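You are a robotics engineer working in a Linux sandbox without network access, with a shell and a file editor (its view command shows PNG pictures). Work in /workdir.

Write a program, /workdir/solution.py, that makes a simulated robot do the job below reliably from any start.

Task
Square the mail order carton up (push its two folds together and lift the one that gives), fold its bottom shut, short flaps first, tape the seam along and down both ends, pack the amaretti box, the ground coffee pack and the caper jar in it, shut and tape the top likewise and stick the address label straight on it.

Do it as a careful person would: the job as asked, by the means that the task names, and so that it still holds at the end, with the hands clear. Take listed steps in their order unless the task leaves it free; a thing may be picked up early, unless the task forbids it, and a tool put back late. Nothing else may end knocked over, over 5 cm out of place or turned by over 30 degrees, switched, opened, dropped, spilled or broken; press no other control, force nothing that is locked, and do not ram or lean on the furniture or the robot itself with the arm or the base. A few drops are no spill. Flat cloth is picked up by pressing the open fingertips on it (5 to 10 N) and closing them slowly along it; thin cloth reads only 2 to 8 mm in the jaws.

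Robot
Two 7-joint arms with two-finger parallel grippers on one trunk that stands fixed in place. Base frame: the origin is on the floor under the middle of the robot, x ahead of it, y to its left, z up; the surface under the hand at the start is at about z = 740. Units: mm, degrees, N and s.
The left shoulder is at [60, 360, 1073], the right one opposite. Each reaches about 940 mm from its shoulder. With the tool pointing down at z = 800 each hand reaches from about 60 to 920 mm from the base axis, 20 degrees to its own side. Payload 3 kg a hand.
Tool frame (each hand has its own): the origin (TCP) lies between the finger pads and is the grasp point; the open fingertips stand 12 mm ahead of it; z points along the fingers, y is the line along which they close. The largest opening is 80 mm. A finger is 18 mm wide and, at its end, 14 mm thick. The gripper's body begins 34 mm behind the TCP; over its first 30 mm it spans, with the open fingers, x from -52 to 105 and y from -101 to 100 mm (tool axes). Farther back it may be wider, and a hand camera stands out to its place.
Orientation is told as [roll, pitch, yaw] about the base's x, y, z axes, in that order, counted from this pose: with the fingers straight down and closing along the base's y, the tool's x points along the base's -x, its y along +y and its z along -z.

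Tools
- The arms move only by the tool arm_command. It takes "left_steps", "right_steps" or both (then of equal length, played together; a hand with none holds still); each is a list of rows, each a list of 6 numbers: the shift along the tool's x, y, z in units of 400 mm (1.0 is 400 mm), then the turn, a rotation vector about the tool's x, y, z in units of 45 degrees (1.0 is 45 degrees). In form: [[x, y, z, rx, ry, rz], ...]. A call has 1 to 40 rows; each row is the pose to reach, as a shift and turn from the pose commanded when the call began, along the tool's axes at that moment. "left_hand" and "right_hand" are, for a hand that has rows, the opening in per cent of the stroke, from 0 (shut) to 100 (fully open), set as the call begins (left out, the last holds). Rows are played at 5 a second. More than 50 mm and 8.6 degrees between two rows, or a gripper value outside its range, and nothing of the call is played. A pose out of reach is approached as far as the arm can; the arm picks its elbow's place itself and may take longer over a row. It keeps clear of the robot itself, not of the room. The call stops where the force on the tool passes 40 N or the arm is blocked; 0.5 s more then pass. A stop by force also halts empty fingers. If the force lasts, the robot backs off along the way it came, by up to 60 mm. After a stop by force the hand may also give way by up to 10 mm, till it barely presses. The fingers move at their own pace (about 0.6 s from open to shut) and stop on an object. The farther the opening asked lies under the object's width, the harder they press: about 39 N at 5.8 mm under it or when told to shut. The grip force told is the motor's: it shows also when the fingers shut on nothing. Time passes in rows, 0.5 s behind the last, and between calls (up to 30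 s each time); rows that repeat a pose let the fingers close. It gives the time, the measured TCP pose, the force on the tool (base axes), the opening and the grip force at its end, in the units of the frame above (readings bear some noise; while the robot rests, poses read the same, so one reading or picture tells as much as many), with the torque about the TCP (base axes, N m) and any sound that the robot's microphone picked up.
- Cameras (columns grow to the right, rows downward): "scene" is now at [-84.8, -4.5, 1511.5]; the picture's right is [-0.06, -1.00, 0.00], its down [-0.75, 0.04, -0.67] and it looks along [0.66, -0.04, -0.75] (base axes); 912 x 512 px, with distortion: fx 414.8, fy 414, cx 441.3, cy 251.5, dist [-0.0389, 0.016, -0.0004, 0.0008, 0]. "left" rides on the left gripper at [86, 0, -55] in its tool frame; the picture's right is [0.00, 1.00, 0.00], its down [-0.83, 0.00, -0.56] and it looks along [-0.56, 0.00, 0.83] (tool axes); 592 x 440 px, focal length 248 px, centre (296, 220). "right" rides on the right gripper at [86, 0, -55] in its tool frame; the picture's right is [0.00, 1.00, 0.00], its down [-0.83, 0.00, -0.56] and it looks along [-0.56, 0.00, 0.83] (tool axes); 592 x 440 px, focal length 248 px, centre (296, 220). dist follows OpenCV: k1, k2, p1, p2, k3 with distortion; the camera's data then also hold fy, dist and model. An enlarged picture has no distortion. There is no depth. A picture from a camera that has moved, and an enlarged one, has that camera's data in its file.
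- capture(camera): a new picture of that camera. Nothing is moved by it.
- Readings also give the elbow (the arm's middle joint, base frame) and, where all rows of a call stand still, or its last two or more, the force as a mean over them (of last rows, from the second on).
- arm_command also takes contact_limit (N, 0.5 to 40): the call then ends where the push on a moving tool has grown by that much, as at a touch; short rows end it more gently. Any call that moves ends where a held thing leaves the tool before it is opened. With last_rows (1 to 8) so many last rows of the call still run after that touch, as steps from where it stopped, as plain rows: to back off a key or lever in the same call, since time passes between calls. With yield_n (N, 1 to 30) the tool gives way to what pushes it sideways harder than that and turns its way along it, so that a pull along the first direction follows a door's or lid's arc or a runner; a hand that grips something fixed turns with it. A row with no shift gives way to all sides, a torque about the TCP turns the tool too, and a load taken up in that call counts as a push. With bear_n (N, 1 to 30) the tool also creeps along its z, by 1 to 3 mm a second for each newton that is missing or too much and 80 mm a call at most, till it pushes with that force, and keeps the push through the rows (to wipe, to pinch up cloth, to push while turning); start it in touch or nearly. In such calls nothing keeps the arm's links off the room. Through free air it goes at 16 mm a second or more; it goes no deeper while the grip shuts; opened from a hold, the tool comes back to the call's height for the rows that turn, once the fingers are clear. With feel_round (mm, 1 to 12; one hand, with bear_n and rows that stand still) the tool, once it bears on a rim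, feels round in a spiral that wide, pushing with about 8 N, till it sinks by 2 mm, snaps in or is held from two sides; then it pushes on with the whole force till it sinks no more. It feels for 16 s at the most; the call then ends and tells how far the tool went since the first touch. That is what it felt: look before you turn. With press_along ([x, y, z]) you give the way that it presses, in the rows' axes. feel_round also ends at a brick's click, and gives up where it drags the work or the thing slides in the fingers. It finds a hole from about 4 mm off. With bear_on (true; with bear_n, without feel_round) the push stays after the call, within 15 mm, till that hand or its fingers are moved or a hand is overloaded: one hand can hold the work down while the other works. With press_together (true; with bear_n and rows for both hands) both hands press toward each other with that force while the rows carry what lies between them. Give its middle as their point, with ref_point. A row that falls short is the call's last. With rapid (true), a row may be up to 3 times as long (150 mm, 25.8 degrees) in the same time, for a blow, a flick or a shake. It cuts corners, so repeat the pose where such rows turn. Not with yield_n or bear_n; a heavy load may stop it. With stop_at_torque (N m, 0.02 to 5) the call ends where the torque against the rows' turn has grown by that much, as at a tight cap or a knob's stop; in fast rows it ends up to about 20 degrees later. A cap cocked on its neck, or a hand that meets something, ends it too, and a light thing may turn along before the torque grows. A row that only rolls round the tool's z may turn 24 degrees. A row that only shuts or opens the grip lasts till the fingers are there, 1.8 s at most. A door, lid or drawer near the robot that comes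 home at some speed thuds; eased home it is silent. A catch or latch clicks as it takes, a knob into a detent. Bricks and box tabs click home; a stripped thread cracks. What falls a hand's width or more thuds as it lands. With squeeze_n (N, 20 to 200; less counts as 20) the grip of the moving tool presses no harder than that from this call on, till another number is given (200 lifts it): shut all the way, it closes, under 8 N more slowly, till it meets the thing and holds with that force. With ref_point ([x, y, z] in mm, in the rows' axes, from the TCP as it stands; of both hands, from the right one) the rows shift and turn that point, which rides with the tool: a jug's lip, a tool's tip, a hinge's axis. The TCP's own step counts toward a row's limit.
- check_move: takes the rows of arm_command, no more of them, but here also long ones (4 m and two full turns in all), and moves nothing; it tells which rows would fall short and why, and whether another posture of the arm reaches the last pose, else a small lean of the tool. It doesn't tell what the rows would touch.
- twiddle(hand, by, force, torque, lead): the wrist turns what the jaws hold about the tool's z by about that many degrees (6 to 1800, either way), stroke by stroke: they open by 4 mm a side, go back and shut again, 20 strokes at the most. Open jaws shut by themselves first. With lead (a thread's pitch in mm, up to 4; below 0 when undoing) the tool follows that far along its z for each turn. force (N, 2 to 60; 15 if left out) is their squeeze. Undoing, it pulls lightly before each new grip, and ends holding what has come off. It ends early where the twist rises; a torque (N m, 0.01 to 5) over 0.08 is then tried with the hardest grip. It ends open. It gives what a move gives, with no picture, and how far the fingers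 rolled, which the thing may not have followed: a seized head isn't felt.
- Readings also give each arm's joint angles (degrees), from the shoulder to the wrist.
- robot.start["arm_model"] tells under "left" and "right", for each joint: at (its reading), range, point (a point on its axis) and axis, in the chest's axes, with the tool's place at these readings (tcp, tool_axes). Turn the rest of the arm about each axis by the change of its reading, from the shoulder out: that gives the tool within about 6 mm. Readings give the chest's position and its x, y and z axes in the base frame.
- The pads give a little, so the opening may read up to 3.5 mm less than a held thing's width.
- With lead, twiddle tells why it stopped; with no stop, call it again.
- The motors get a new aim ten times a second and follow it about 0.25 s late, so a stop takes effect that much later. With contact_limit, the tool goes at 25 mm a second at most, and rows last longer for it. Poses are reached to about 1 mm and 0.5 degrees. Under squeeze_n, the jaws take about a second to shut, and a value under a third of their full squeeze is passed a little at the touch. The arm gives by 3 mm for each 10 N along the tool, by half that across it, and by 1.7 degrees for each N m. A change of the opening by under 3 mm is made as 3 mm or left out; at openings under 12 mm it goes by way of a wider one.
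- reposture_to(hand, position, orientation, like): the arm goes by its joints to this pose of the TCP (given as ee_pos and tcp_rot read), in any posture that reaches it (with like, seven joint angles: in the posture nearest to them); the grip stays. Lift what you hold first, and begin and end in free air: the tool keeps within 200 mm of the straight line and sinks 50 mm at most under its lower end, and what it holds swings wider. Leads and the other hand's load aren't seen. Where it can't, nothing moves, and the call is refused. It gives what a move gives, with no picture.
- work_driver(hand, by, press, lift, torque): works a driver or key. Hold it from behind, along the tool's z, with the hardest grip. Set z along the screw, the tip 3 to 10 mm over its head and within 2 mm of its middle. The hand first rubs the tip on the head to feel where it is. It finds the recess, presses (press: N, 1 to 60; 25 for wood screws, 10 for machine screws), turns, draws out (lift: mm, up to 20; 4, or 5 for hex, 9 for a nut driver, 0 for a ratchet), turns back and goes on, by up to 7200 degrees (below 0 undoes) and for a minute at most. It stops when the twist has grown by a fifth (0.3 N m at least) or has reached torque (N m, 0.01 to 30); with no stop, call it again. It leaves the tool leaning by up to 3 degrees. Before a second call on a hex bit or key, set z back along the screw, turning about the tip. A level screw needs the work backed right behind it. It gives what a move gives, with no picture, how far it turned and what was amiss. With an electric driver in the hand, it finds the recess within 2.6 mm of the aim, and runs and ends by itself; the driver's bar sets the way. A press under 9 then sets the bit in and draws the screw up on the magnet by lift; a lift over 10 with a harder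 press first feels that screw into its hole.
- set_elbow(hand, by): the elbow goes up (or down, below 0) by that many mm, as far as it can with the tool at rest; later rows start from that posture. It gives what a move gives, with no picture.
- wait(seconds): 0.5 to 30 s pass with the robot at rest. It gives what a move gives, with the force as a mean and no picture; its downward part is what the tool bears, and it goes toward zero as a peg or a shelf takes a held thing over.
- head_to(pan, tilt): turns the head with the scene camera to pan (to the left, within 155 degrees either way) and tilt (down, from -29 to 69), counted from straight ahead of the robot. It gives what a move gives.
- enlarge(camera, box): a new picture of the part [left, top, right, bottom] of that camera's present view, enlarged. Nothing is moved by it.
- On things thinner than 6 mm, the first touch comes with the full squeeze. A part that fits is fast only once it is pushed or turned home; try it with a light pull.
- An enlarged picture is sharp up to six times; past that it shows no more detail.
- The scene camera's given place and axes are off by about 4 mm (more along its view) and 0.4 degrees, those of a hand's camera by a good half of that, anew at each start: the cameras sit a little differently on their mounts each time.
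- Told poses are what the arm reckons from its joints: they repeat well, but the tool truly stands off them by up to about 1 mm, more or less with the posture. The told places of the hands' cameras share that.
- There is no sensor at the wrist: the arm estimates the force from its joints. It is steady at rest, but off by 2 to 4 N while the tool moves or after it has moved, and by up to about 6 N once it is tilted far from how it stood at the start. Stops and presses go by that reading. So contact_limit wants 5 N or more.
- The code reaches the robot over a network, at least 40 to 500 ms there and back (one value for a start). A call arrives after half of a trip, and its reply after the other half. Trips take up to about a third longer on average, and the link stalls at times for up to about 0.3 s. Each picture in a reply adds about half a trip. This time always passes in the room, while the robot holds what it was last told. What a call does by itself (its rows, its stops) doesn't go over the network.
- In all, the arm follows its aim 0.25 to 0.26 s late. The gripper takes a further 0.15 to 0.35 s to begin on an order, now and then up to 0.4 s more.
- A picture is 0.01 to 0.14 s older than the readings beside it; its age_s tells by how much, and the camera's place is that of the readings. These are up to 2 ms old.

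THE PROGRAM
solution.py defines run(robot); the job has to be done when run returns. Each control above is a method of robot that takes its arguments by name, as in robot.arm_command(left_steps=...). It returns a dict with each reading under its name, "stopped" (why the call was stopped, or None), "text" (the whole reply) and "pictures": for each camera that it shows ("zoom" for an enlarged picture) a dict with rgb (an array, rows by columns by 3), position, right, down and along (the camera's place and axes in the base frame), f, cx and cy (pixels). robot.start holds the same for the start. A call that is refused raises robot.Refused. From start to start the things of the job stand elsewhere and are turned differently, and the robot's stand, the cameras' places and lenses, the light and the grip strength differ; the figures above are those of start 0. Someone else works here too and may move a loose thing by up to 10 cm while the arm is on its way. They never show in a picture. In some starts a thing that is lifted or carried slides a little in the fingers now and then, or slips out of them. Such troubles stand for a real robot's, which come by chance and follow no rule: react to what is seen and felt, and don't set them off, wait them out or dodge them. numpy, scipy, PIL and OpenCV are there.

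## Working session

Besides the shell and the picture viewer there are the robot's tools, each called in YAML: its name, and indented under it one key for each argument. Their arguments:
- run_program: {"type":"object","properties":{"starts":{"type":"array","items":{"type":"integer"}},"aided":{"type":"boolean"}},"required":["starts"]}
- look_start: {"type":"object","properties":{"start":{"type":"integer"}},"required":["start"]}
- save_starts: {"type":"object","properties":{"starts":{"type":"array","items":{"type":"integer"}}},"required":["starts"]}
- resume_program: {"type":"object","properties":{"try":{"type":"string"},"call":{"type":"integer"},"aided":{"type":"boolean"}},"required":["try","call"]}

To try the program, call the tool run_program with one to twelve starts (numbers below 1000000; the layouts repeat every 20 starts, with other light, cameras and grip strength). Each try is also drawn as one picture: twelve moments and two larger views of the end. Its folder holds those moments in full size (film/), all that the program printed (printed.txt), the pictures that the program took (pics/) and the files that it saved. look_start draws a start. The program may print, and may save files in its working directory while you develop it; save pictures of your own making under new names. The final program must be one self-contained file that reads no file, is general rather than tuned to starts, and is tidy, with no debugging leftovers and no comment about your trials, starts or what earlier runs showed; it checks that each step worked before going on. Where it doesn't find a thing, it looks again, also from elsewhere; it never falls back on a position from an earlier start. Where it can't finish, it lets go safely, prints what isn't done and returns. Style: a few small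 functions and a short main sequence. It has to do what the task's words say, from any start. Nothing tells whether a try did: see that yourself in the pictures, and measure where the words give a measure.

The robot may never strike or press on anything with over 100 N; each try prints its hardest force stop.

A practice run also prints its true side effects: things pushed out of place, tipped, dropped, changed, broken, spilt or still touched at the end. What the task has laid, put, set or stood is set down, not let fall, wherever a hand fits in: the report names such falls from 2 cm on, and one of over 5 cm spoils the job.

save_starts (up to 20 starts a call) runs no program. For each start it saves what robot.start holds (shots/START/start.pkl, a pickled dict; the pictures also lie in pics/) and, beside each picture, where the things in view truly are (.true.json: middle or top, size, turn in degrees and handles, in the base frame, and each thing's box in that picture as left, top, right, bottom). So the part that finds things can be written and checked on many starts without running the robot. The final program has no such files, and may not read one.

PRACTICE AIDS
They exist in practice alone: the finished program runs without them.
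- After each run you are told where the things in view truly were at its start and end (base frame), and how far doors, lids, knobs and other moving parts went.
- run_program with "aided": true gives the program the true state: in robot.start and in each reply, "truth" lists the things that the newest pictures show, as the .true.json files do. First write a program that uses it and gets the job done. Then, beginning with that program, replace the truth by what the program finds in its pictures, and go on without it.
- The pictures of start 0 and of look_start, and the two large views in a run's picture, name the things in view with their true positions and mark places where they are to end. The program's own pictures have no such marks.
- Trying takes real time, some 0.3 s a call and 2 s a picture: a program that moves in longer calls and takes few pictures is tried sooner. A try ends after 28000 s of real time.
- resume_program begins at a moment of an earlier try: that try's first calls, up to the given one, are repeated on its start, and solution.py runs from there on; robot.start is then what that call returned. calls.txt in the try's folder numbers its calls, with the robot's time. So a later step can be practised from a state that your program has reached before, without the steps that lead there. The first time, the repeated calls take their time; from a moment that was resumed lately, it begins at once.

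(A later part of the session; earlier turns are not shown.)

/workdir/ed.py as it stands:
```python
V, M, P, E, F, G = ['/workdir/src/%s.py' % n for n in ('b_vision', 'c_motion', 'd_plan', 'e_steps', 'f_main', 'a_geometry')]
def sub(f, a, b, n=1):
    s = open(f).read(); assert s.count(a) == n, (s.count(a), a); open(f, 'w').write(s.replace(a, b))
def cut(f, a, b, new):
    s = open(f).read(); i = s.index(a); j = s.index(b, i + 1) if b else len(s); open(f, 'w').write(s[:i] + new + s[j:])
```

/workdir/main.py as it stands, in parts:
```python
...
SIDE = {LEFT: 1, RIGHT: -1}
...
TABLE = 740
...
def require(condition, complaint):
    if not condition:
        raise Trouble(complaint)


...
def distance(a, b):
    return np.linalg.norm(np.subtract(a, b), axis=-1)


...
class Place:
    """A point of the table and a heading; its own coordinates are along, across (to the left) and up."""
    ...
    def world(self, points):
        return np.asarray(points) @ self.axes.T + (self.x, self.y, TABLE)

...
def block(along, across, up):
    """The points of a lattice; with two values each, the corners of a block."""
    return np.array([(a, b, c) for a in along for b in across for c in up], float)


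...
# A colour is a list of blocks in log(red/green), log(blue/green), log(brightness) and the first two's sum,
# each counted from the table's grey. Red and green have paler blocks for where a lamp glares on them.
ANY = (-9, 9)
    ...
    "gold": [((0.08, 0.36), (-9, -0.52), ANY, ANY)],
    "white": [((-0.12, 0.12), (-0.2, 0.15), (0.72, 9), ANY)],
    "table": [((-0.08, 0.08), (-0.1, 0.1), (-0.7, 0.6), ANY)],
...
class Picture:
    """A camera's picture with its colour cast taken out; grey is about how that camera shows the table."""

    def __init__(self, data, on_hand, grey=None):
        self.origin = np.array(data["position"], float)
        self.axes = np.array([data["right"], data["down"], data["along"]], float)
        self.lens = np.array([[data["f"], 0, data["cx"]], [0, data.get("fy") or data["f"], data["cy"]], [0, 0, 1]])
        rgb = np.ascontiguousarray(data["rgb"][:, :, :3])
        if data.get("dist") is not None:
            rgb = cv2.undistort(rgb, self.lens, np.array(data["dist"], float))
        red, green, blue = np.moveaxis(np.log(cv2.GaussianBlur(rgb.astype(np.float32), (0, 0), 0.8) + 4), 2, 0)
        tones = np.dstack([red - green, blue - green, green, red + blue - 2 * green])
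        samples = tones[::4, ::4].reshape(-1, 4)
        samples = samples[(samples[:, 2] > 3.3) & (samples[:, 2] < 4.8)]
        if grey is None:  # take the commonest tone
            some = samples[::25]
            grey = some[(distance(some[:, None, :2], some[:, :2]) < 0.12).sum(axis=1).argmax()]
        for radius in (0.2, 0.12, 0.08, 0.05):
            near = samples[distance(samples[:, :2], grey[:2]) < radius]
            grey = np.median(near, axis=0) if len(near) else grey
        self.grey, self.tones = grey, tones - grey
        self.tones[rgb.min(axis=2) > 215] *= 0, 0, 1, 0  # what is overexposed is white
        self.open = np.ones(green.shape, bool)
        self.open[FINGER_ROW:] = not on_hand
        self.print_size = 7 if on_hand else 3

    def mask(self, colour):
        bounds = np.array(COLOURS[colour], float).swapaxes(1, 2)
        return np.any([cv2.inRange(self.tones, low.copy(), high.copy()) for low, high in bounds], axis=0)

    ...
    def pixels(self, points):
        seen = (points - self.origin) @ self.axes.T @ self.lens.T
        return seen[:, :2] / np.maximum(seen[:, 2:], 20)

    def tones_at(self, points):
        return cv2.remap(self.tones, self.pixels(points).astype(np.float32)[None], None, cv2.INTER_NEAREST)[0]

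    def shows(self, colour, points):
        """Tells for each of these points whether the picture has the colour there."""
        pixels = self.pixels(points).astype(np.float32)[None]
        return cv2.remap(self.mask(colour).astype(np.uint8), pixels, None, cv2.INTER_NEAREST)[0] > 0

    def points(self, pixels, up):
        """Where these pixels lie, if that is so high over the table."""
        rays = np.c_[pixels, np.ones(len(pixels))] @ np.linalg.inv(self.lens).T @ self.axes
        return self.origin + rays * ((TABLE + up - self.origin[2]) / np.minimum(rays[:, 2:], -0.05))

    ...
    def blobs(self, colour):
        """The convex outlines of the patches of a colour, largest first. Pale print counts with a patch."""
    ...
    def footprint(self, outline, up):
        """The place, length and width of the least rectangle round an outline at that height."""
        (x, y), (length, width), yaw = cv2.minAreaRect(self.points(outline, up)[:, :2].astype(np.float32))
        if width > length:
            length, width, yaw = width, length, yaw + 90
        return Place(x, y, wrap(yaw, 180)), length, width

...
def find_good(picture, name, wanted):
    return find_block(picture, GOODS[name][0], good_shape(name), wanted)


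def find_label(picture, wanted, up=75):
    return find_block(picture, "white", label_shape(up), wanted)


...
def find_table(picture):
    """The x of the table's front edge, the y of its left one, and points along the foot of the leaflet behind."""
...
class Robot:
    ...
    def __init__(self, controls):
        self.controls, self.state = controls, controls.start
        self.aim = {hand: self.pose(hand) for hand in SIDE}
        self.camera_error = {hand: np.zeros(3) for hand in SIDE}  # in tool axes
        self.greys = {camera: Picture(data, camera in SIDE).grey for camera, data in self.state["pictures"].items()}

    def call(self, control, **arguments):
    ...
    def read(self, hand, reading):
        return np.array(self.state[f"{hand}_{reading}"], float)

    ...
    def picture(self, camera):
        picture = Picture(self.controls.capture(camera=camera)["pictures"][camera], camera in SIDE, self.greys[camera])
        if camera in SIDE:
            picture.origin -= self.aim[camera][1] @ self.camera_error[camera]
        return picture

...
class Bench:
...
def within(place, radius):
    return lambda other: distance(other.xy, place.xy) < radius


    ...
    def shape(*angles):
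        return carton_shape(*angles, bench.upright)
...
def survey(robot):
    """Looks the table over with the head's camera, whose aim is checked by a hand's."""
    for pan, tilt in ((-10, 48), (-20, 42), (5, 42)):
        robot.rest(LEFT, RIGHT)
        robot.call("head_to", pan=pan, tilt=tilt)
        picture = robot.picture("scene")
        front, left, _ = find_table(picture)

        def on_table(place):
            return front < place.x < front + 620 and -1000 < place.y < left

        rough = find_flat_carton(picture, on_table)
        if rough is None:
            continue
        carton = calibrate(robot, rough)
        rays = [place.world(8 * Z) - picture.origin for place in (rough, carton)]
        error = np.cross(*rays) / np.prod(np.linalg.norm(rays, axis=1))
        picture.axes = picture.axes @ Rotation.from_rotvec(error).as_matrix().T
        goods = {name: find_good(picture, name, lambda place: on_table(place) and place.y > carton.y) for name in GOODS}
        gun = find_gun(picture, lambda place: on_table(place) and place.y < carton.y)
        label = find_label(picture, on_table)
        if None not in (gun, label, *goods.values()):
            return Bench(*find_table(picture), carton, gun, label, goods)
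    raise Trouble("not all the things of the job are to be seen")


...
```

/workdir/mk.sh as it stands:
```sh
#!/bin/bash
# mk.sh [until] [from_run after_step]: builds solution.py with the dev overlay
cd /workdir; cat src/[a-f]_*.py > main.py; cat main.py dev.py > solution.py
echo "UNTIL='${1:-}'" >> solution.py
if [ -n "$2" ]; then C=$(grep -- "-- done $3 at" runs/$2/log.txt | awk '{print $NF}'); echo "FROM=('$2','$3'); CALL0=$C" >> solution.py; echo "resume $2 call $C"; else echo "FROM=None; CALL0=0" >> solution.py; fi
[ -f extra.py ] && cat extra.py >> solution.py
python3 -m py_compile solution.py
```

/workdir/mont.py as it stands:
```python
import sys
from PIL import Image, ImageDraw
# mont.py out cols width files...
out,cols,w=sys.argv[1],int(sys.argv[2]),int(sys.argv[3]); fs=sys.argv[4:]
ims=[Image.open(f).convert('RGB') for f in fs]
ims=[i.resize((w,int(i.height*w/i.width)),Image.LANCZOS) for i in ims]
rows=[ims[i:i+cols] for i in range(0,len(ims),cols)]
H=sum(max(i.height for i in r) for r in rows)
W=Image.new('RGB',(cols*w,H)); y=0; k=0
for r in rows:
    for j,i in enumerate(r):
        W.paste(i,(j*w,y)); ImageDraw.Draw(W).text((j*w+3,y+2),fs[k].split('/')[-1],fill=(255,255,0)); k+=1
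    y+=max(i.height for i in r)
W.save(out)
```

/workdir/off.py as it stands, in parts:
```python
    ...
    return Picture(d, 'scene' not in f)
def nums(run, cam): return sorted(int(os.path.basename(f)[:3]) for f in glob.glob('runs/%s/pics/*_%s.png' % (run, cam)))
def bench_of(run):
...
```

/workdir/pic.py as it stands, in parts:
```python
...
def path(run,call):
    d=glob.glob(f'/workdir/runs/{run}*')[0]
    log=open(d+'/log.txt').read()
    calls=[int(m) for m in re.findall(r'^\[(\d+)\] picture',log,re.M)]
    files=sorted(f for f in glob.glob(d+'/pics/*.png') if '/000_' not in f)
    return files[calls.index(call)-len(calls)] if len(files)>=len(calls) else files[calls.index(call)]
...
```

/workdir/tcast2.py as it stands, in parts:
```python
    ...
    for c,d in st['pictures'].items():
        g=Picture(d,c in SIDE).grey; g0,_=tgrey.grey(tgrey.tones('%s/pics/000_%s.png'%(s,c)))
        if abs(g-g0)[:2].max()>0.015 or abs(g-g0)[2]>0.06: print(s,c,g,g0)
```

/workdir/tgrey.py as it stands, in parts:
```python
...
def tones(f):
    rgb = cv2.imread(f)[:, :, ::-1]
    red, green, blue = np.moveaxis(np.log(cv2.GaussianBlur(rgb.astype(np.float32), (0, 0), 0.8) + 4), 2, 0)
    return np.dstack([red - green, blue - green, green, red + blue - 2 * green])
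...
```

```bash
cd /workdir && python3 mont.py v/m.png 3 592 runs/103_start127/p319_left.png runs/103_start127/p321_left.png runs/103_start127/p323_left.png
```

```text
(no output)
```

View /workdir/v/m.png

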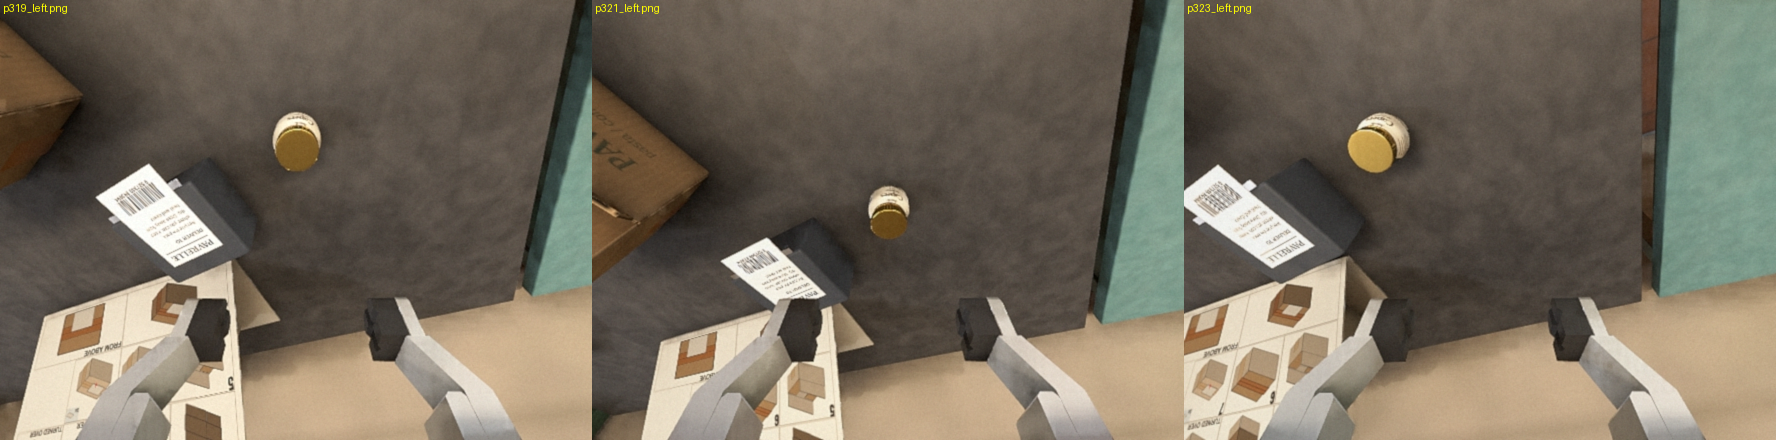

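```bash
cd /workdir && ./mk.sh >/dev/null; cat > ld.py <<'EOF'
import json, os, cv2, numpy as np
from main import *
np.set_printoptions(precision=2, suppress=True, linewidth=200)
def raw(f):
    d = json.load(open(f[:-4] + '.json')); d['rgb'] = cv2.imread(f)[:, :, ::-1]; d.setdefault('f', d.get('fx')); return d
_g = {}
def load(f):
    cam = f[:-4].split('_')[-1]; run = os.path.dirname(f).replace('/pics', '')
    if (run, cam) not in _g: _g[run, cam] = Picture(raw('%s/pics/000_%s.png' % (run, cam)), cam != 'scene').grey
    return Picture(raw(f), cam != 'scene', _g[run, cam])
EOF
python3 - <<'EOF'
from ld import *
for n,(u,v) in ((319,(297,150)),(321,(296,222)),(323,(188,150))):
    p=load('runs/103_start127/p%d_left.png'%n)
    print(n,'grey',p.grey,'lid',np.median(p.tones[v-8:v+8,u-8:u+8].reshape(-1,4),0), 'gold share',p.mask('gold')[v-8:v+8,u-8:u+8].mean(), 'table', np.median(p.tones[40:80,300:400].reshape(-1,4),0))
    for o in p.blobs('gold')[:3]:
        print('   ',p.footprint(o,55.5))
    print(find_good(p,'caper jar',lambda q:True))
print(_g if 0 else '')
EOF
sed -n 425,445p runs/103_start127/log.txt | cut -c1-170; python3 mont.py v/m.png 2 592 runs/103_start127/pics/000_left.png runs/103_start113/pics/000_right.png
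```

```text
319 grey [ 0.29 -0.42  4.42 -0.13] lid [-0.   -0.38  0.15 -0.38] gold share 0.0 table [-0.19  0.31  0.16  0.11]
None
321 grey [ 0.29 -0.42  4.4  -0.13] lid [ 0.04 -0.5  -0.07 -0.45] gold share 0.0 table [-0.19  0.31  0.19  0.12]
None
323 grey [ 0.39 -0.27  4.23  0.11] lid [-0.18 -0.41  0.85 -0.58] gold share 0.0 table [-0.29  0.16  0.33 -0.13]
None

[314] lower_into_carton:1415 t=717 l p[ 619.  -133.8  822.6] r[ 1  0 16] F[-3.9  0.3 10. ] T[ 49 -20  19] o56.5 g0 e1195  
[315] lower_into_carton:1417 t=719 l p[ 619.  -132.4  878.5] r[ 0  0 16] F[-1.1 -1.7  1.2] T[ 23 -11 -18] o56.5 g0 e1222  
[316] is_packed:1400 t=720 l p[ 618.8 -134.5  969.2] r[ 0  0 16] F[-2.  -2.7  0.4] T[ 32 -22  -1] o56.5 g0 e1253  
[317] picture left bbf=90 btf=-52 bw=92 fbf=90 ftf=-52 ltf=0 lw=87 rbf=89 rtf=-1 rw=87 C[ 568. -163.  797.] yaw 15.5 
   shows green 0.14 (233)
[318] search:586 t=723 l p[773.9 139.7 990.2] r[  0   0 -20] F[-0.8 -1.1  1.6] T[13 -4 -1] o56.5 g0 e1255  
[319] picture left btf=-52 fbf=90 ftf=-52 ltf=0 rbf=89 rtf=-1 rw=87 I[565.0, -164.0, 748.0] 16.0 
[320] search:586 t=725 l p[689.7 172.2 990.2] r[  0   0 -20] F[-0.5 -1.  -0.1] T[19 -9  1] o56.5 g0 e1332  
[321] picture left btf=-52 fbf=90 ftf=-52 ltf=0 rbf=89 rtf=-1 rw=87 I[565.0, -164.0, 748.0] 16.0 
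[322] search:586 t=727 l p[812.1 243.8 990.2] r[  0   0 -20] F[-0.9 -1.9  0.1] T[ 15 -14   9] o56.5 g0 e1237  
[323] picture left btf=-52 ftf=-52 ltf=0 rtf=-1 rw=87 I[565.0, -164.0, 748.0] 16.0 
[324] search:586 t=729 l p[736.8  37.7 989.5] r[  0   0 -20] F[-2.  -1.5 -0.2] T[ 30 -11   4] o56.5 g0 e1252  
[325] picture left bbf=90 btf=-52 bw=92 fbf=90 ftf=-52 ltf=0 rbf=89 rtf=-1 rw=87 I[565.0, -164.0, 748.0] 16.0 
[326] search:586 t=731 l p[803.1 129.4 989.8] r[  0   0 -20] F[-0.9 -2.   0.4] T[ 24 -11  -6] o56.5 g0 e1208  
[327] picture left btf=-52 fbf=90 ftf=-52 ltf=0 rbf=89 rtf=-1 rw=87 I[565.0, -164.0, 748.0] 16.0 
[328] search:586 t=733 l p[595.3 205.6 989.1] r[  0   0 -20] F[-2.1 -0.4  0.8] T[29 -1 -9] o56.5 g0 e1377  
[329] picture left btf=-52 fbf=90 ftf=-52 ltf=0 rbf=89 rtf=-1 rw=87 I[565.0, -164.0, 748.0] 16.0 
!! TROUBLE <run_path>.Trouble: the caper jar is not to be seen
[330] picture scene btf=-52 fbf=90 ftf=-52 ltf=0 rbf=89 rtf=-1 rw=87 I[565.0, -164.0, 748.0] 16.0 
[331] let_go:509 t=737 l p[595.5 205.6 989.6] r[  0   0 -20] F[-2.1 -0.7  1. ] T[ 33  -4 -12] o68.5 g0 e1376  
[332] let_go:510 t=739 l p[ 595.1  206.  1049.1] r[  0   0 -20] F[-2.6 -2.5  0.8] T[ 31 -14  -4] o68.5 g0 e1385  
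```

View /workdir/v/m.png

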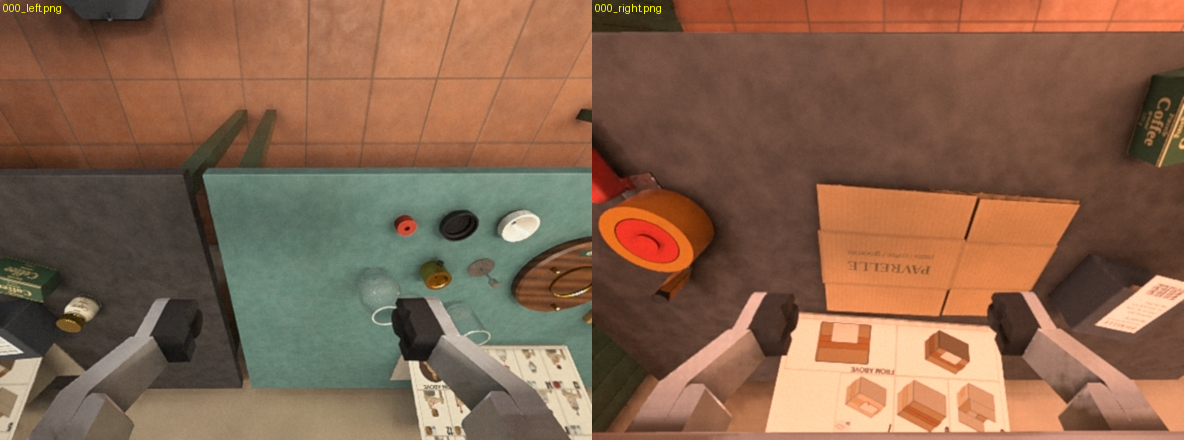

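```bash
cd /workdir && cat tgrey.py; ls shots | wc -l; ls shots/500 shots/500/pics
```

```text
import sys, json, cv2, glob, numpy as np
np.set_printoptions(precision=2, suppress=True, linewidth=200)
def tones(f):
    rgb = cv2.imread(f)[:, :, ::-1]
    red, green, blue = np.moveaxis(np.log(cv2.GaussianBlur(rgb.astype(np.float32), (0, 0), 0.8) + 4), 2, 0)
    return np.dstack([red - green, blue - green, green, red + blue - 2 * green])
def grey(t):
    samples = t[::4, ::4].reshape(-1, 4)
    samples = samples[(samples[:, 2] > 3.3) & (samples[:, 2] < 4.8)]
    g = np.array([0.05, -0.05, 4.2, 0]); n=[]
    for radius in (0.2, 0.12, 0.08, 0.05):
        near = samples[np.linalg.norm(samples[:, :2]- g[:2],axis=1) < radius]
        g = np.median(near, axis=0) if len(near) else g; n.append(len(near))
    return g, n
if __name__=='__main__':
    for f in sys.argv[1:]:
        print(f, *grey(tones(f)))
120
shots/500:
pics
start.pkl

shots/500/pics:
000_left.json
000_left.png
000_left.true.json
000_right.json
000_right.png
000_right.true.json
000_scene.json
000_scene.png
000_scene.true.json
```

```bash
cd /workdir && cat > tgrey2.py <<'EOF'
import glob, sys, re
from ld import *
def info(f, pts):
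    d = raw(f); p = Picture(d, 'scene' not in f, np.array([9.,9,0,0])); p.tones = p.tones + p.grey
    px = p.pixels(pts); t = p.tones_at(pts)
    ok = (px[:,0]>=0)&(px[:,0]<p.open.shape[1])&(px[:,1]>=0)&(px[:,1]<(280 if 'scene' not in f else 512))
    t = t[ok]; nvis=len(t); t = t[(t[:,2]>3.3)&(t[:,2]<4.8)]
    if len(t)<3: return nvis, 0, None, 0, None
    c = (distance(t[:,None,:2], t[:,:2])<0.12).sum(1); g = t[c.argmax()]
    rest = distance(t[:,:2], g[:2])>0.22
    c2 = c[rest].max() if rest.any() else 0
    return nvis, c.max(), g[:3], c2, t[rest][c[rest].argmax()][:3] if rest.any() else None
pts = block(range(480,851,15), range(-600,251,15), [TABLE])
for s in range(20):
    for cam in ('left','right'):
        d = raw('shots/%d/pics/000_%s.png'%(s,cam))
        print(s, cam[0], np.round(d['position']).astype(int), *info('shots/%d/pics/000_%s.png'%(s,cam), pts), end='  |  ')
    print()
EOF
python3 tgrey2.py | cut -c1-200; python3 - <<'EOF'
from ld import *
for s in range(20):
    p=Picture(raw('shots/%d/pics/000_scene.png'%s),False); f,l,_=find_table(p); print(s,round(f),round(l),end='; ')
EOF
```

```text
0 l [ 556  181 1056] 675 437 [ 0.07 -0.08  4.51] 17 [-0.24 -0.3   4.71]  |  0 r [ 514 -305 1143] 1317 773 [ 0.02 -0.08  4.67] 27 [ 0.17 -0.28  4.68]  |  
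1 l [ 454   18 1077] 1112 742 [ 0.02 -0.04  4.16] 92 [ 0.2  -0.29  4.73]  |  1 r [ 317 -406 1140] 1006 462 [ 0.01 -0.02  4.15] 218 [ 0.19 -0.32  4.6 ]  |  
2 l [ 434  199 1125] 970 433 [ 0.06 -0.05  4.13] 341 [ 0.34 -0.38  3.9 ]  |  2 r [ 529 -213 1145] 1389 647 [ 0.1  -0.08  4.3 ] 254 [ 0.4  -0.38  4.56]  |  
3 l [ 505  197 1090] 833 536 [ 0.04 -0.07  3.68] 48 [ 0.22 -0.33  4.73]  |  3 r [ 461 -269 1144] 1385 855 [-0.18  0.09  4.28] 25 [-0.04 -0.11  4.73]  |  
4 l [ 541  188 1052] 704 461 [ 0.07 -0.12  4.52] 20 [-0.22 -0.35  4.11]  |  4 r [ 455 -309 1062] 1142 483 [ 0.01 -0.06  4.4 ] 179 [ 0.15 -0.29  4.62]  |  
5 l [ 476  336 1045] 498 264 [ 0.02 -0.12  4.18] 22 [ 0.17 -0.36  3.58]  |  5 r [ 516 -195 1112] 1371 653 [ 0.   -0.04  3.85] 403 [ 0.22 -0.34  4.51]  |  
6 l [ 459  197 1115] 926 496 [ 0.06 -0.05  4.31] 192 [ 0.2  -0.27  4.46]  |  6 r [ 393 -254 1114] 1233 609 [ 0.07 -0.11  4.67] 40 [-0.02  0.1   3.91]  |  
7 l [ 552  183 1139] 828 499 [ 0.11 -0.11  4.09] 182 [ 0.25 -0.35  4.65]  |  7 r [ 384 -307 1114] 1202 571 [ 0.07 -0.14  4.22] 189 [ 0.2  -0.34  4.71]  |  
8 l [ 518  148 1094] 908 467 [ 0.05 -0.05  4.53] 69 [ 0.23 -0.34  4.63]  |  8 r [ 500 -233 1140] 1390 635 [ 0.03 -0.08  3.85] 392 [ 0.2  -0.28  4.71]  |  
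9 l [ 551  221 1106] 722 488 [ 0.09 -0.08  4.46] 4 [ 0.27 -0.36  4.59]  |  9 r [ 384 -241 1132] 1306 763 [ 0.01 -0.04  4.05] 133 [ 0.21 -0.28  3.56]  |  
10 l [ 349  290 1101] 592 279 [ 0.03 -0.09  3.62] 106 [ 0.2  -0.33  4.73]  |  10 r [ 464 -102 1100] 1355 609 [ 0.02 -0.09  4.27] 90 [ 0.16 -0.26  4.21]  |  
11 l [ 571  121 1086] 770 566 [ 0.05 -0.09  4.53] 22 [-0.22 -0.24  4.5 ]  |  11 r [ 356 -347 1119] 1075 572 [ 0.12 -0.13  4.26] 97 [ 0.45 -0.32  4.46]  |  
12 l [ 392   80 1058] 750 453 [ 0.02 -0.1   4.04] 113 [ 0.19 -0.31  4.45]  |  12 r [ 424 -328 1125] 1340 710 [ 0.02 -0.04  3.81] 259 [ 0.22 -0.33  4.7 ]  |  
13 l [ 424  201 1132] 988 476 [ 0.08 -0.13  4.26] 102 [ 0.27 -0.37  4.77]  |  13 r [ 411 -296 1088] 1161 736 [ 0.09 -0.09  4.47] 25 [ 0.2  -0.32  4.59]  |  
14 l [ 418  195 1140] 1017 482 [ 0.05 -0.1   4.2 ] 39 [ 0.18 -0.28  4.39]  |  14 r [ 524 -285 1072] 1193 589 [-0.02 -0.08  3.94] 129 [ 0.14 -0.32  4.79]  |  
15 l [ 456  136 1131] 1061 615 [ 0.08 -0.07  4.08] 123 [ 0.19 -0.31  4.71]  |  15 r [ 365 -278 1071] 917 467 [ 0.09 -0.13  4.61] 33 [ 0.26 -0.35  4.68]  |  
16 l [ 471  189 1062] 795 514 [ 0.04 -0.05  4.36] 16 [-0.26 -0.29  4.75]  |  16 r [ 410 -298 1080] 1106 664 [0.01 0.02 4.38] 76 [ 0.14 -0.15  4.36]  |  
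17 l [ 518  237 1131] 817 618 [ 0.05 -0.05  4.53] 12 [ 0.17 -0.28  4.18]  |  17 r [ 421 -356 1113] 1235 660 [ 0.03 -0.    4.43] 34 [ 0.18 -0.22  4.68]  |  
18 l [ 565  154 1056] 711 467 [ 0.06 -0.07  4.4 ] 34 [-0.08  0.11  3.79]  |  18 r [ 440 -373 1117] 1256 642 [ 0.06 -0.03  4.01] 397 [ 0.21 -0.29  4.79]  |  
19 l [ 507  143 1124] 982 657 [ 0.02 -0.11  4.43] 26 [ 0.18 -0.32  4.8 ]  |  19 r [ 418 -265 1054] 1015 528 [ 0.07 -0.12  4.4 ] 111 [ 0.18 -0.4   4.75]  |  
0 370 470; 1 318 318; 2 518 510; 3 366 418; 4 374 426; 5 374 526; 6 394 422; 7 478 422; 8 510 414; 9 370 466; 10 306 502; 11 510 322; 12 422 370; 13 422 470; 14 382 426; 15 478 366; 16 322 418; 17 426 462; 18 470 434; 19 414 426; 
```

```bash
cd /workdir && cat >> tgrey2.py <<'EOF'
EOF
python3 - <<'EOF'
import re
src=open('tgrey2.py').read().split('for s in range(20)')[0]; exec(src)
fs = sorted(glob.glob('shots/5*/pics/000_left.png')+glob.glob('runs/10[0-3]*/pics/000_left.png')+glob.glob('runs/09[05]*/pics/000_left.png'))
import collections
bad=0
for f in fs:
    for cam in ('left','right'):
        g=f.replace('left',cam); d=raw(g); r=info(g,pts)
        if r[1]<150 or r[3]>0.75*r[1]: print(g, np.round(d['position']).astype(int), *r)
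print(len(fs))
print(raw('runs/103_start127/pics/000_left.png')['position'])
EOF
```

```text
runs/090_start106/pics/000_right.png [ 542 -309 1087] 1119 495 [ 0.07 -0.06  3.99] 412 [ 0.21 -0.29  4.64]
runs/090_start117/pics/000_right.png [ 378 -242 1052] 924 379 [ 0.26 -0.34  4.8 ] 298 [ 0.06 -0.05  4.3 ]
runs/095_start117/pics/000_right.png [ 378 -242 1052] 924 379 [ 0.26 -0.34  4.8 ] 298 [ 0.06 -0.05  4.3 ]
runs/103_start117/pics/000_right.png [ 378 -242 1052] 924 379 [ 0.26 -0.34  4.8 ] 298 [ 0.06 -0.05  4.3 ]
runs/103_start124/pics/000_right.png [ 398 -306 1076] 1039 397 [ 0.01 -0.01  4.28] 302 [ 0.23 -0.32  4.78]
shots/515/pics/000_right.png [ 347 -296 1083] 921 470 [ 0.09 -0.17  3.89] 364 [ 0.23 -0.37  4.75]
shots/517/pics/000_right.png [ 419 -326 1040] 899 362 [ 0.06 -0.05  4.09] 312 [ 0.22 -0.32  4.57]
shots/524/pics/000_right.png [ 406 -354 1047] 830 275 [ 0.19 -0.34  4.57] 273 [ 0.06 -0.07  4.32]
shots/562/pics/000_right.png [ 371 -256 1064] 925 379 [ 0.15 -0.18  3.84] 311 [ 0.36 -0.41  3.59]
shots/574/pics/000_left.png [ 395  208 1063] 644 291 [ 0.09 -0.12  4.21] 226 [ 0.19 -0.38  4.06]
137
[315.2, 604.7, 1096.2]
```

```bash
cd /workdir && sed -n 632,720p runs/103_start113/log.txt | grep -v "^\[.*\(let_go\|rest\)" | cut -c1-130 | grep -n "picture\|saw\|TROUBLE\|==" 
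```

```text
2:[458] picture right bbf=90 btf=90 bw=92 fbf=90 ftf=90 ltf=89 rbf=89 rtf=89 rw=87 I[552.0, -171.0, 748.0] 23.0 
4:[460] picture right bbf=90 btf=90 bw=92 fbf=90 ftf=90 ltf=89 rbf=89 rtf=89 rw=87 I[552.0, -171.0, 748.0] 23.0 
6:[462] picture right bbf=90 btf=90 bw=92 fbf=90 ftf=90 ltf=89 rbf=89 rtf=89 rw=87 I[552.0, -171.0, 748.0] 23.0 
7:   saw label (750.8 90.7 -16.0)  err -0.2 -0.3 1.0 match 0.96
27:[484] picture right btf=89 bw=92 fbf=90 ftf=90 lbf=89 ltf=89 lw=87 rbf=89 rtf=89 rw=87 C[ 552.5 -170.   797. ] yaw 23.7 
28:!! TROUBLE <run_path>.Trouble: the label is not on the carton
29:[485] picture scene btf=89 bw=92 fbf=90 ftf=90 lbf=89 ltf=89 lw=87 rbf=89 rtf=89 rw=87 C[ 552.5 -170.   797. ] yaw 23.7 
31:[493] picture right btf=89 bw=92 fbf=90 ftf=90 lbf=89 ltf=89 lw=87 rbf=89 rtf=89 rw=87 C[ 552.5 -170.   797. ] yaw 23.7 
33:[495] picture right bbf=90 btf=89 bw=92 fbf=90 ftf=90 lbf=89 ltf=89 lw=87 rtf=89 rw=87 C[ 552.5 -170.   797. ] yaw 23.7 
35:[497] picture right bbf=90 btf=89 bw=92 fbf=90 ftf=90 lbf=89 ltf=89 lw=87 rtf=89 rw=87 C[ 552.5 -170.   797. ] yaw 23.7 
37:[499] picture right bbf=90 btf=89 bw=92 fbf=90 ftf=90 lbf=89 ltf=89 lw=87 rtf=89 rw=87 C[ 552.5 -170.   797. ] yaw 23.7 
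38:   saw carton (551.9 -170.1 24.6) [91.4 90.  75.1]  match 0.97
40:[501] picture right bbf=90 btf=89 bw=92 fbf=90 ftf=90 ltf=89 rbf=89 rtf=89 rw=87 I[550.0, -171.0, 748.0] 24.0 
42:[503] picture right bbf=90 btf=89 bw=92 fbf=90 ftf=90 ltf=89 rbf=89 rtf=89 rw=87 I[550.0, -171.0, 748.0] 24.0 
44:[505] picture right bbf=90 btf=89 bw=92 fbf=90 ftf=90 ltf=89 rbf=89 rtf=89 rw=87 I[550.0, -171.0, 748.0] 24.0 
46:[507] picture right bbf=90 btf=89 bw=92 fbf=90 ftf=90 ltf=89 rbf=89 rtf=89 rw=87 I[550.0, -171.0, 748.0] 24.0 
48:[509] picture right bbf=90 btf=89 bw=92 fbf=90 ftf=90 ltf=89 rbf=89 rtf=89 rw=87 I[550.0, -171.0, 748.0] 24.0 
50:[511] picture right btf=89 fbf=90 ftf=90 lbf=89 ltf=89 lw=87 rbf=89 rtf=89 rw=87 C[ 552.5 -170.   797. ] yaw 23.7 
51:!! TROUBLE <run_path>.Trouble: the label is not to be seen
52:[512] picture scene btf=89 fbf=90 ftf=90 lbf=89 ltf=89 lw=87 rbf=89 rtf=89 rw=87 C[ 552.5 -170.   797. ] yaw 23.7 
54:[520] picture right btf=89 bw=92 fbf=90 ftf=90 lbf=89 ltf=89 lw=87 rbf=89 rtf=89 rw=87 C[ 552.5 -170.   797. ] yaw 23.7 
56:[522] picture right btf=89 bw=92 fbf=90 ftf=90 lbf=89 ltf=89 lw=87 rbf=89 rtf=89 rw=87 C[ 552.5 -170.   797. ] yaw 23.7 
```

```bash
cd /workdir && python3 - <<'EOF'
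from ld import *
out=[]
for n in (458,484,493,520):
    f='runs/103_start113/p%d_right.png'%n
    p=load(f); im=cv2.imread(f)
    box=Place(552.5,-170,23.7)
    pts=box.world(block(range(-40,41,4),range(15,55,4),[116]))
    px=p.pixels(pts).astype(int)
    rgb=im[px[:,1],px[:,0],::-1]
    print(n,'grey',p.grey,'tones',np.percentile(p.tones_at(pts),[30,70],axis=0),'rgb',np.percentile(rgb,70,axis=0), find_label(p,within(box,90),116))
    m=(p.mask('white')*255).astype(np.uint8)
    out.append(np.vstack([im,cv2.cvtColor(m,cv2.COLOR_GRAY2BGR)]))
cv2.imwrite('v/m.png',cv2.resize(np.hstack(out),None,fx=0.7,fy=0.7))
EOF
```

```text
458 grey [ 0.38 -0.25  4.19  0.13] tones [[0. 0. 0. 0.]
 [0. 0. 0. 0.]] rgb [94.3 63.  48. ] None
484 grey [ 0.36 -0.23  4.34  0.13] tones [[-0.2   0.05  0.97 -0.14]
 [-0.14  0.06  1.05 -0.09]] rgb [255. 216. 182.] None
493 grey [ 0.37 -0.24  4.31  0.13] tones [[-0.17  0.06  0.95 -0.11]
 [-0.11  0.07  1.05 -0.06]] rgb [255. 209. 176.] None
520 grey [ 0.37 -0.24  4.28  0.13] tones [[-0.14  0.06  0.96 -0.08]
 [-0.09  0.07  1.05 -0.04]] rgb [255. 203. 170.] Place(x=np.float64(533.2005615234375), y=np.float64(-133.43954467773438), yaw=np.float64(25.213415145874023))
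```

View /workdir/v/m.png

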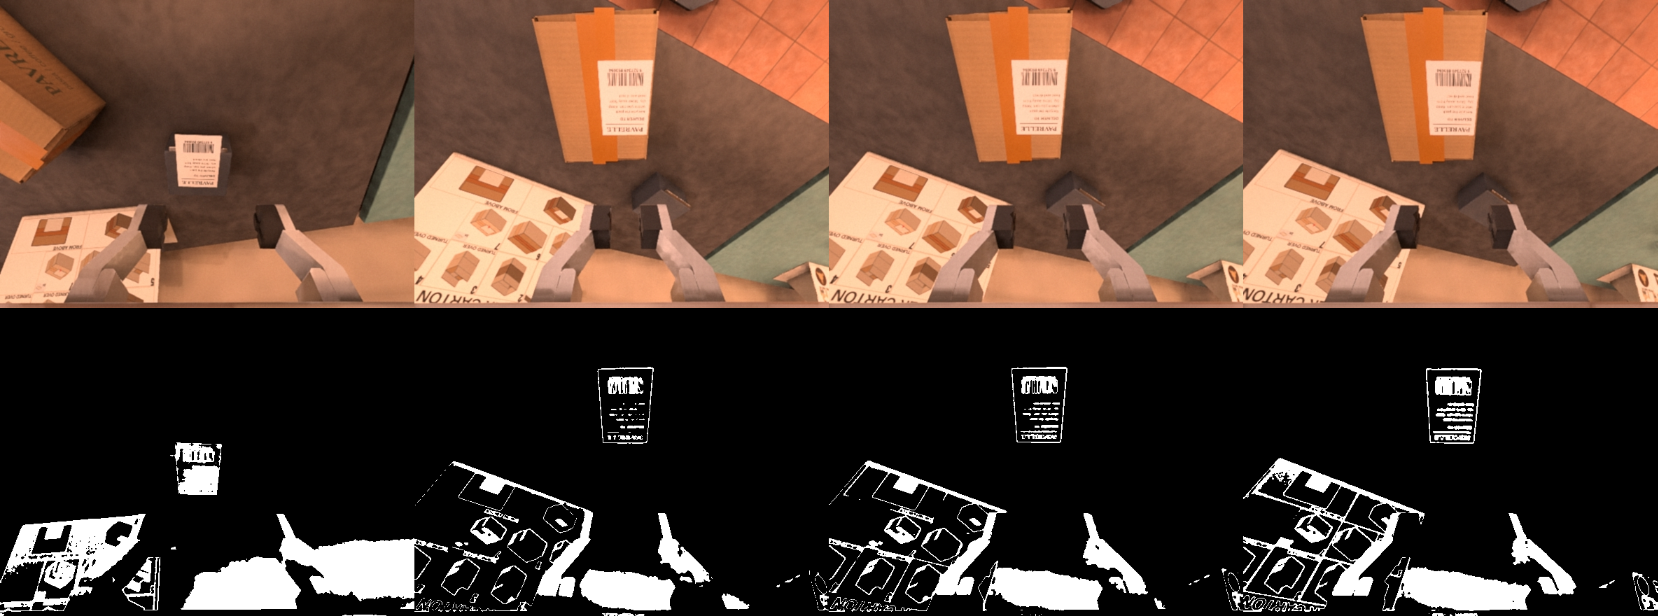

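```bash
cd /workdir && cp -r src src_103 && python3 - <<'EOF'
from ed import *
sub(V, '''    "white": [((-0.12, 0.12), (-0.2, 0.15), (0.72, 9), ANY)],''', '''    "white": [((-0.12, 0.12), (-0.2, 0.15), (0.72, 9), ANY), ((-0.35, 0), (-0.1, 0.2), (0.88, 9), ANY)],''')
sub(V, '''# each counted from the table's grey. Red and green have paler blocks for where a lamp glares on them.''', '''# each counted from the table's grey. Red, green and white have further blocks for where a lamp glares on them.''')
cut(V, '''    """A camera's picture with its colour cast''', '''        self.origin =''', '''    """A camera's picture with its colour cast taken out. grey is about how that camera shows the table;
    where that isn't known yet, it is the commonest tone at the bare points."""

    def __init__(self, data, on_hand, grey, bare):
''')
cut(V, '''        tones = np.dstack(''', '''        for radius in''', '''        self.tones = np.dstack([red - green, blue - green, green, red + blue - 2 * green])
        samples, some = (tones[abs(tones[..., 2] - 4.05) < 0.75] for tones in (self.tones[::4, ::4], self.tones_at(bare)))
        if grey is None:
            require(len(some) > 20, "the table is not to be seen")
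            grey = some[(distance(some[:, None, :2], some[:, :2]) < 0.12).sum(axis=1).argmax()]
''')
sub(V, "self.grey, self.tones = grey, tones - grey", "self.grey, self.tones = grey, self.tones - grey")
sub(M, '''        self.greys = {camera: Picture(data, camera in SIDE).grey for camera, data in self.state["pictures"].items()}
''', '''        self.greys = {}
        self.bare = block(range(450, 950, 15), range(-700, 450, 15), [TABLE])  # where the table's top may show
''')
sub(M, '''        picture = Picture(self.controls.capture(camera=camera)["pictures"][camera], camera in SIDE, self.greys[camera])
''', '''        data = self.controls.capture(camera=camera)["pictures"][camera]
        picture = Picture(data, camera in SIDE, self.greys.get(camera), self.bare)
        self.greys.setdefault(camera, picture.grey)
''')
sub(P, '''        front, left, _ = find_table(picture)

        def on_table''', '''        front, left, _ = find_table(picture)
        robot.bare = robot.bare[picture.shows("table", robot.bare)]

        def on_table''')
EOF
./mk.sh; awk 'length>120' main.py
cat > ld.py <<'EOF'
import json, os, glob, cv2, numpy as np
from main import *
np.set_printoptions(precision=2, suppress=True, linewidth=200)
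def raw(f):
    d = json.load(open(f[:-4] + '.json')); d['rgb'] = cv2.imread(f)[:, :, ::-1]; d.setdefault('f', d.get('fx')); return d
BARE = block(range(450, 950, 15), range(-700, 450, 15), [TABLE])
_g = {}
def first(run, cam):
    fs = sorted(glob.glob('%s/pics/*_%s.png' % (run, cam)))
    return fs[1] if len(fs) > 1 else fs[0]
def greys(run):
    if run not in _g:
        s = Picture(raw(first(run, 'scene')), False, None, BARE); bare = BARE[s.shows('table', BARE)]
        _g[run] = {'scene': s.grey, 'bare': bare}
        for cam in SIDE:
            try: _g[run][cam] = Picture(raw(first(run, cam)), True, None, bare).grey
            except Trouble: _g[run][cam] = None
    return _g[run]
def load(f):
    cam = f[:-4].split('_')[-1]; g = greys(os.path.dirname(f).replace('/pics', ''))
    return Picture(raw(f), cam != 'scene', g[cam], g['bare'])
EOF
ls runs/103_start127/pics | head -20; python3 - <<'EOF'
from ld import *
for run in sorted(glob.glob('runs/103_*')+glob.glob('runs/095_*')):
    g=greys(run); print(run, len(g['bare']), g['scene'][:3], g['left'][:3], g['right'][:3])
for n in (319,321,323): print(find_good(load('runs/103_start127/p%d_left.png'%n),'caper jar',lambda q:True))
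for n in (484,493,520): print(find_label(load('runs/103_start113/p%d_right.png'%n),within(Place(552,-170),90),116))
EOF
```

```text
        samples, some = (tones[abs(tones[..., 2] - 4.05) < 0.75] for tones in (self.tones[::4, ::4], self.tones_at(bare)))
000_left.json
000_left.png
000_right.json
000_right.png
000_scene.json
000_scene.png
003_scene.json
003_scene.png
005_right.json
005_right.png
008_right.json
008_right.png
011_right.json
011_right.png
015_left.json
015_left.png
017_left.json
017_left.png
034_right.json
034_right.png
runs/095_start101 1407 [ 0.03 -0.08  4.24] [ 0.03 -0.07  4.29] [ 0.04 -0.07  4.22]
runs/095_start107 1602 [ 0.09 -0.09  4.23] [ 0.11 -0.13  4.51] [ 0.13 -0.08  4.3 ]
runs/095_start108 1423 [-0.05 -0.04  4.12] [ 0.05 -0.11  4.48] [ 0.03 -0.06  4.37]
runs/095_start111 1342 [ 0.05 -0.05  4.14] [ 0.07 -0.07  4.31] [ 0.04 -0.02  4.41]
runs/095_start112 1561 [ 0.08 -0.09  4.15] [ 0.08 -0.1   4.28] [ 0.12 -0.12  4.29]
runs/095_start113 1685 [ 0.06 -0.08  4.35] [ 0.04 -0.05  4.53] [ 0.38 -0.25  4.16]
runs/095_start114 1458 [ 0.03 -0.04  3.93] [ 0.06 -0.06  4.39] [0.03 0.   4.21]
runs/095_start115 1495 [ 0.07 -0.09  4.16] [ 0.07 -0.12  4.34] [ 0.02 -0.06  4.19]
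runs/095_start116 1653 [ 0.1  -0.08  4.09] [ 0.05 -0.08  4.21] [ 0.07 -0.07  4.15]
runs/095_start117 1603 [ 0.07 -0.12  4.15] [ 0.09 -0.13  4.37] [ 0.1  -0.11  4.2 ]
runs/095_start118 1596 [ 0.08 -0.1   4.07] [ 0.08 -0.1   4.14] [ 0.08 -0.1   4.11]
runs/095_start119 1667 [ 0.06 -0.1   4.01] [ 0.08 -0.11  4.13] [ 0.07 -0.06  4.06]
runs/103_start108 1420 [-0.05 -0.04  4.12] [ 0.05 -0.11  4.48] [ 0.03 -0.07  4.37]
runs/103_start113 1684 [ 0.06 -0.08  4.35] [ 0.04 -0.04  4.52] [ 0.38 -0.25  4.17]
runs/103_start117 1617 [ 0.07 -0.12  4.15] [ 0.09 -0.13  4.37] [ 0.1  -0.11  4.2 ]
runs/103_start119 1670 [ 0.06 -0.1   4.01] [ 0.08 -0.11  4.13] [ 0.07 -0.06  4.05]
runs/103_start120 1699 [ 0.09 -0.07  4.31] [ 0.11 -0.09  4.4 ] [ 0.06 -0.07  4.24]
runs/103_start121 1371 [ 0.07 -0.14  4.14] [ 0.09 -0.12  4.32] [ 0.09 -0.16  4.17]
runs/103_start122 1502 [ 0.07 -0.06  4.15] [ 0.05 -0.05  4.48] [ 0.03 -0.04  4.3 ]
runs/103_start123 1657 [ 0.06 -0.07  4.  ] [ 0.04 -0.09  4.34] [ 0.05 -0.08  4.22]
runs/103_start124 1566 [ 0.02 -0.07  4.04] [ 0.04 -0.08  4.19] [ 0.04 -0.05  4.06]
runs/103_start125 1519 [ 0.04 -0.09  4.09] [ 0.04 -0.1   4.33] [ 0.09 -0.1   4.23]
runs/103_start126 1403 [ 0.04 -0.08  4.09] [ 0.11 -0.11  4.28] [ 0.07 -0.08  4.23]
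runs/103_start127 1682 [ 0.12 -0.08  4.23] [ 0.1  -0.11  4.35] [ 0.09 -0.08  4.44]
Place(x=np.float64(772.0382690429688), y=np.float64(143.43714904785156), yaw=np.float64(83.19043731689453))
Place(x=np.float64(770.704345703125), y=np.float64(144.0891876220703), yaw=np.float64(-15.893443298339847))
Place(x=np.float64(771.6400756835938), y=np.float64(143.71127319335938), yaw=np.float64(82.18944396972657))
Place(x=np.float64(534.4953002929688), y=np.float64(-135.81430053710938), yaw=np.float64(23.69247817993164))
Place(x=np.float64(534.1985473632812), y=np.float64(-135.5567626953125), yaw=np.float64(23.93903770446778))
Place(x=np.float64(533.9129638671875), y=np.float64(-135.2072296142578), yaw=np.float64(24.018118667602536))
```

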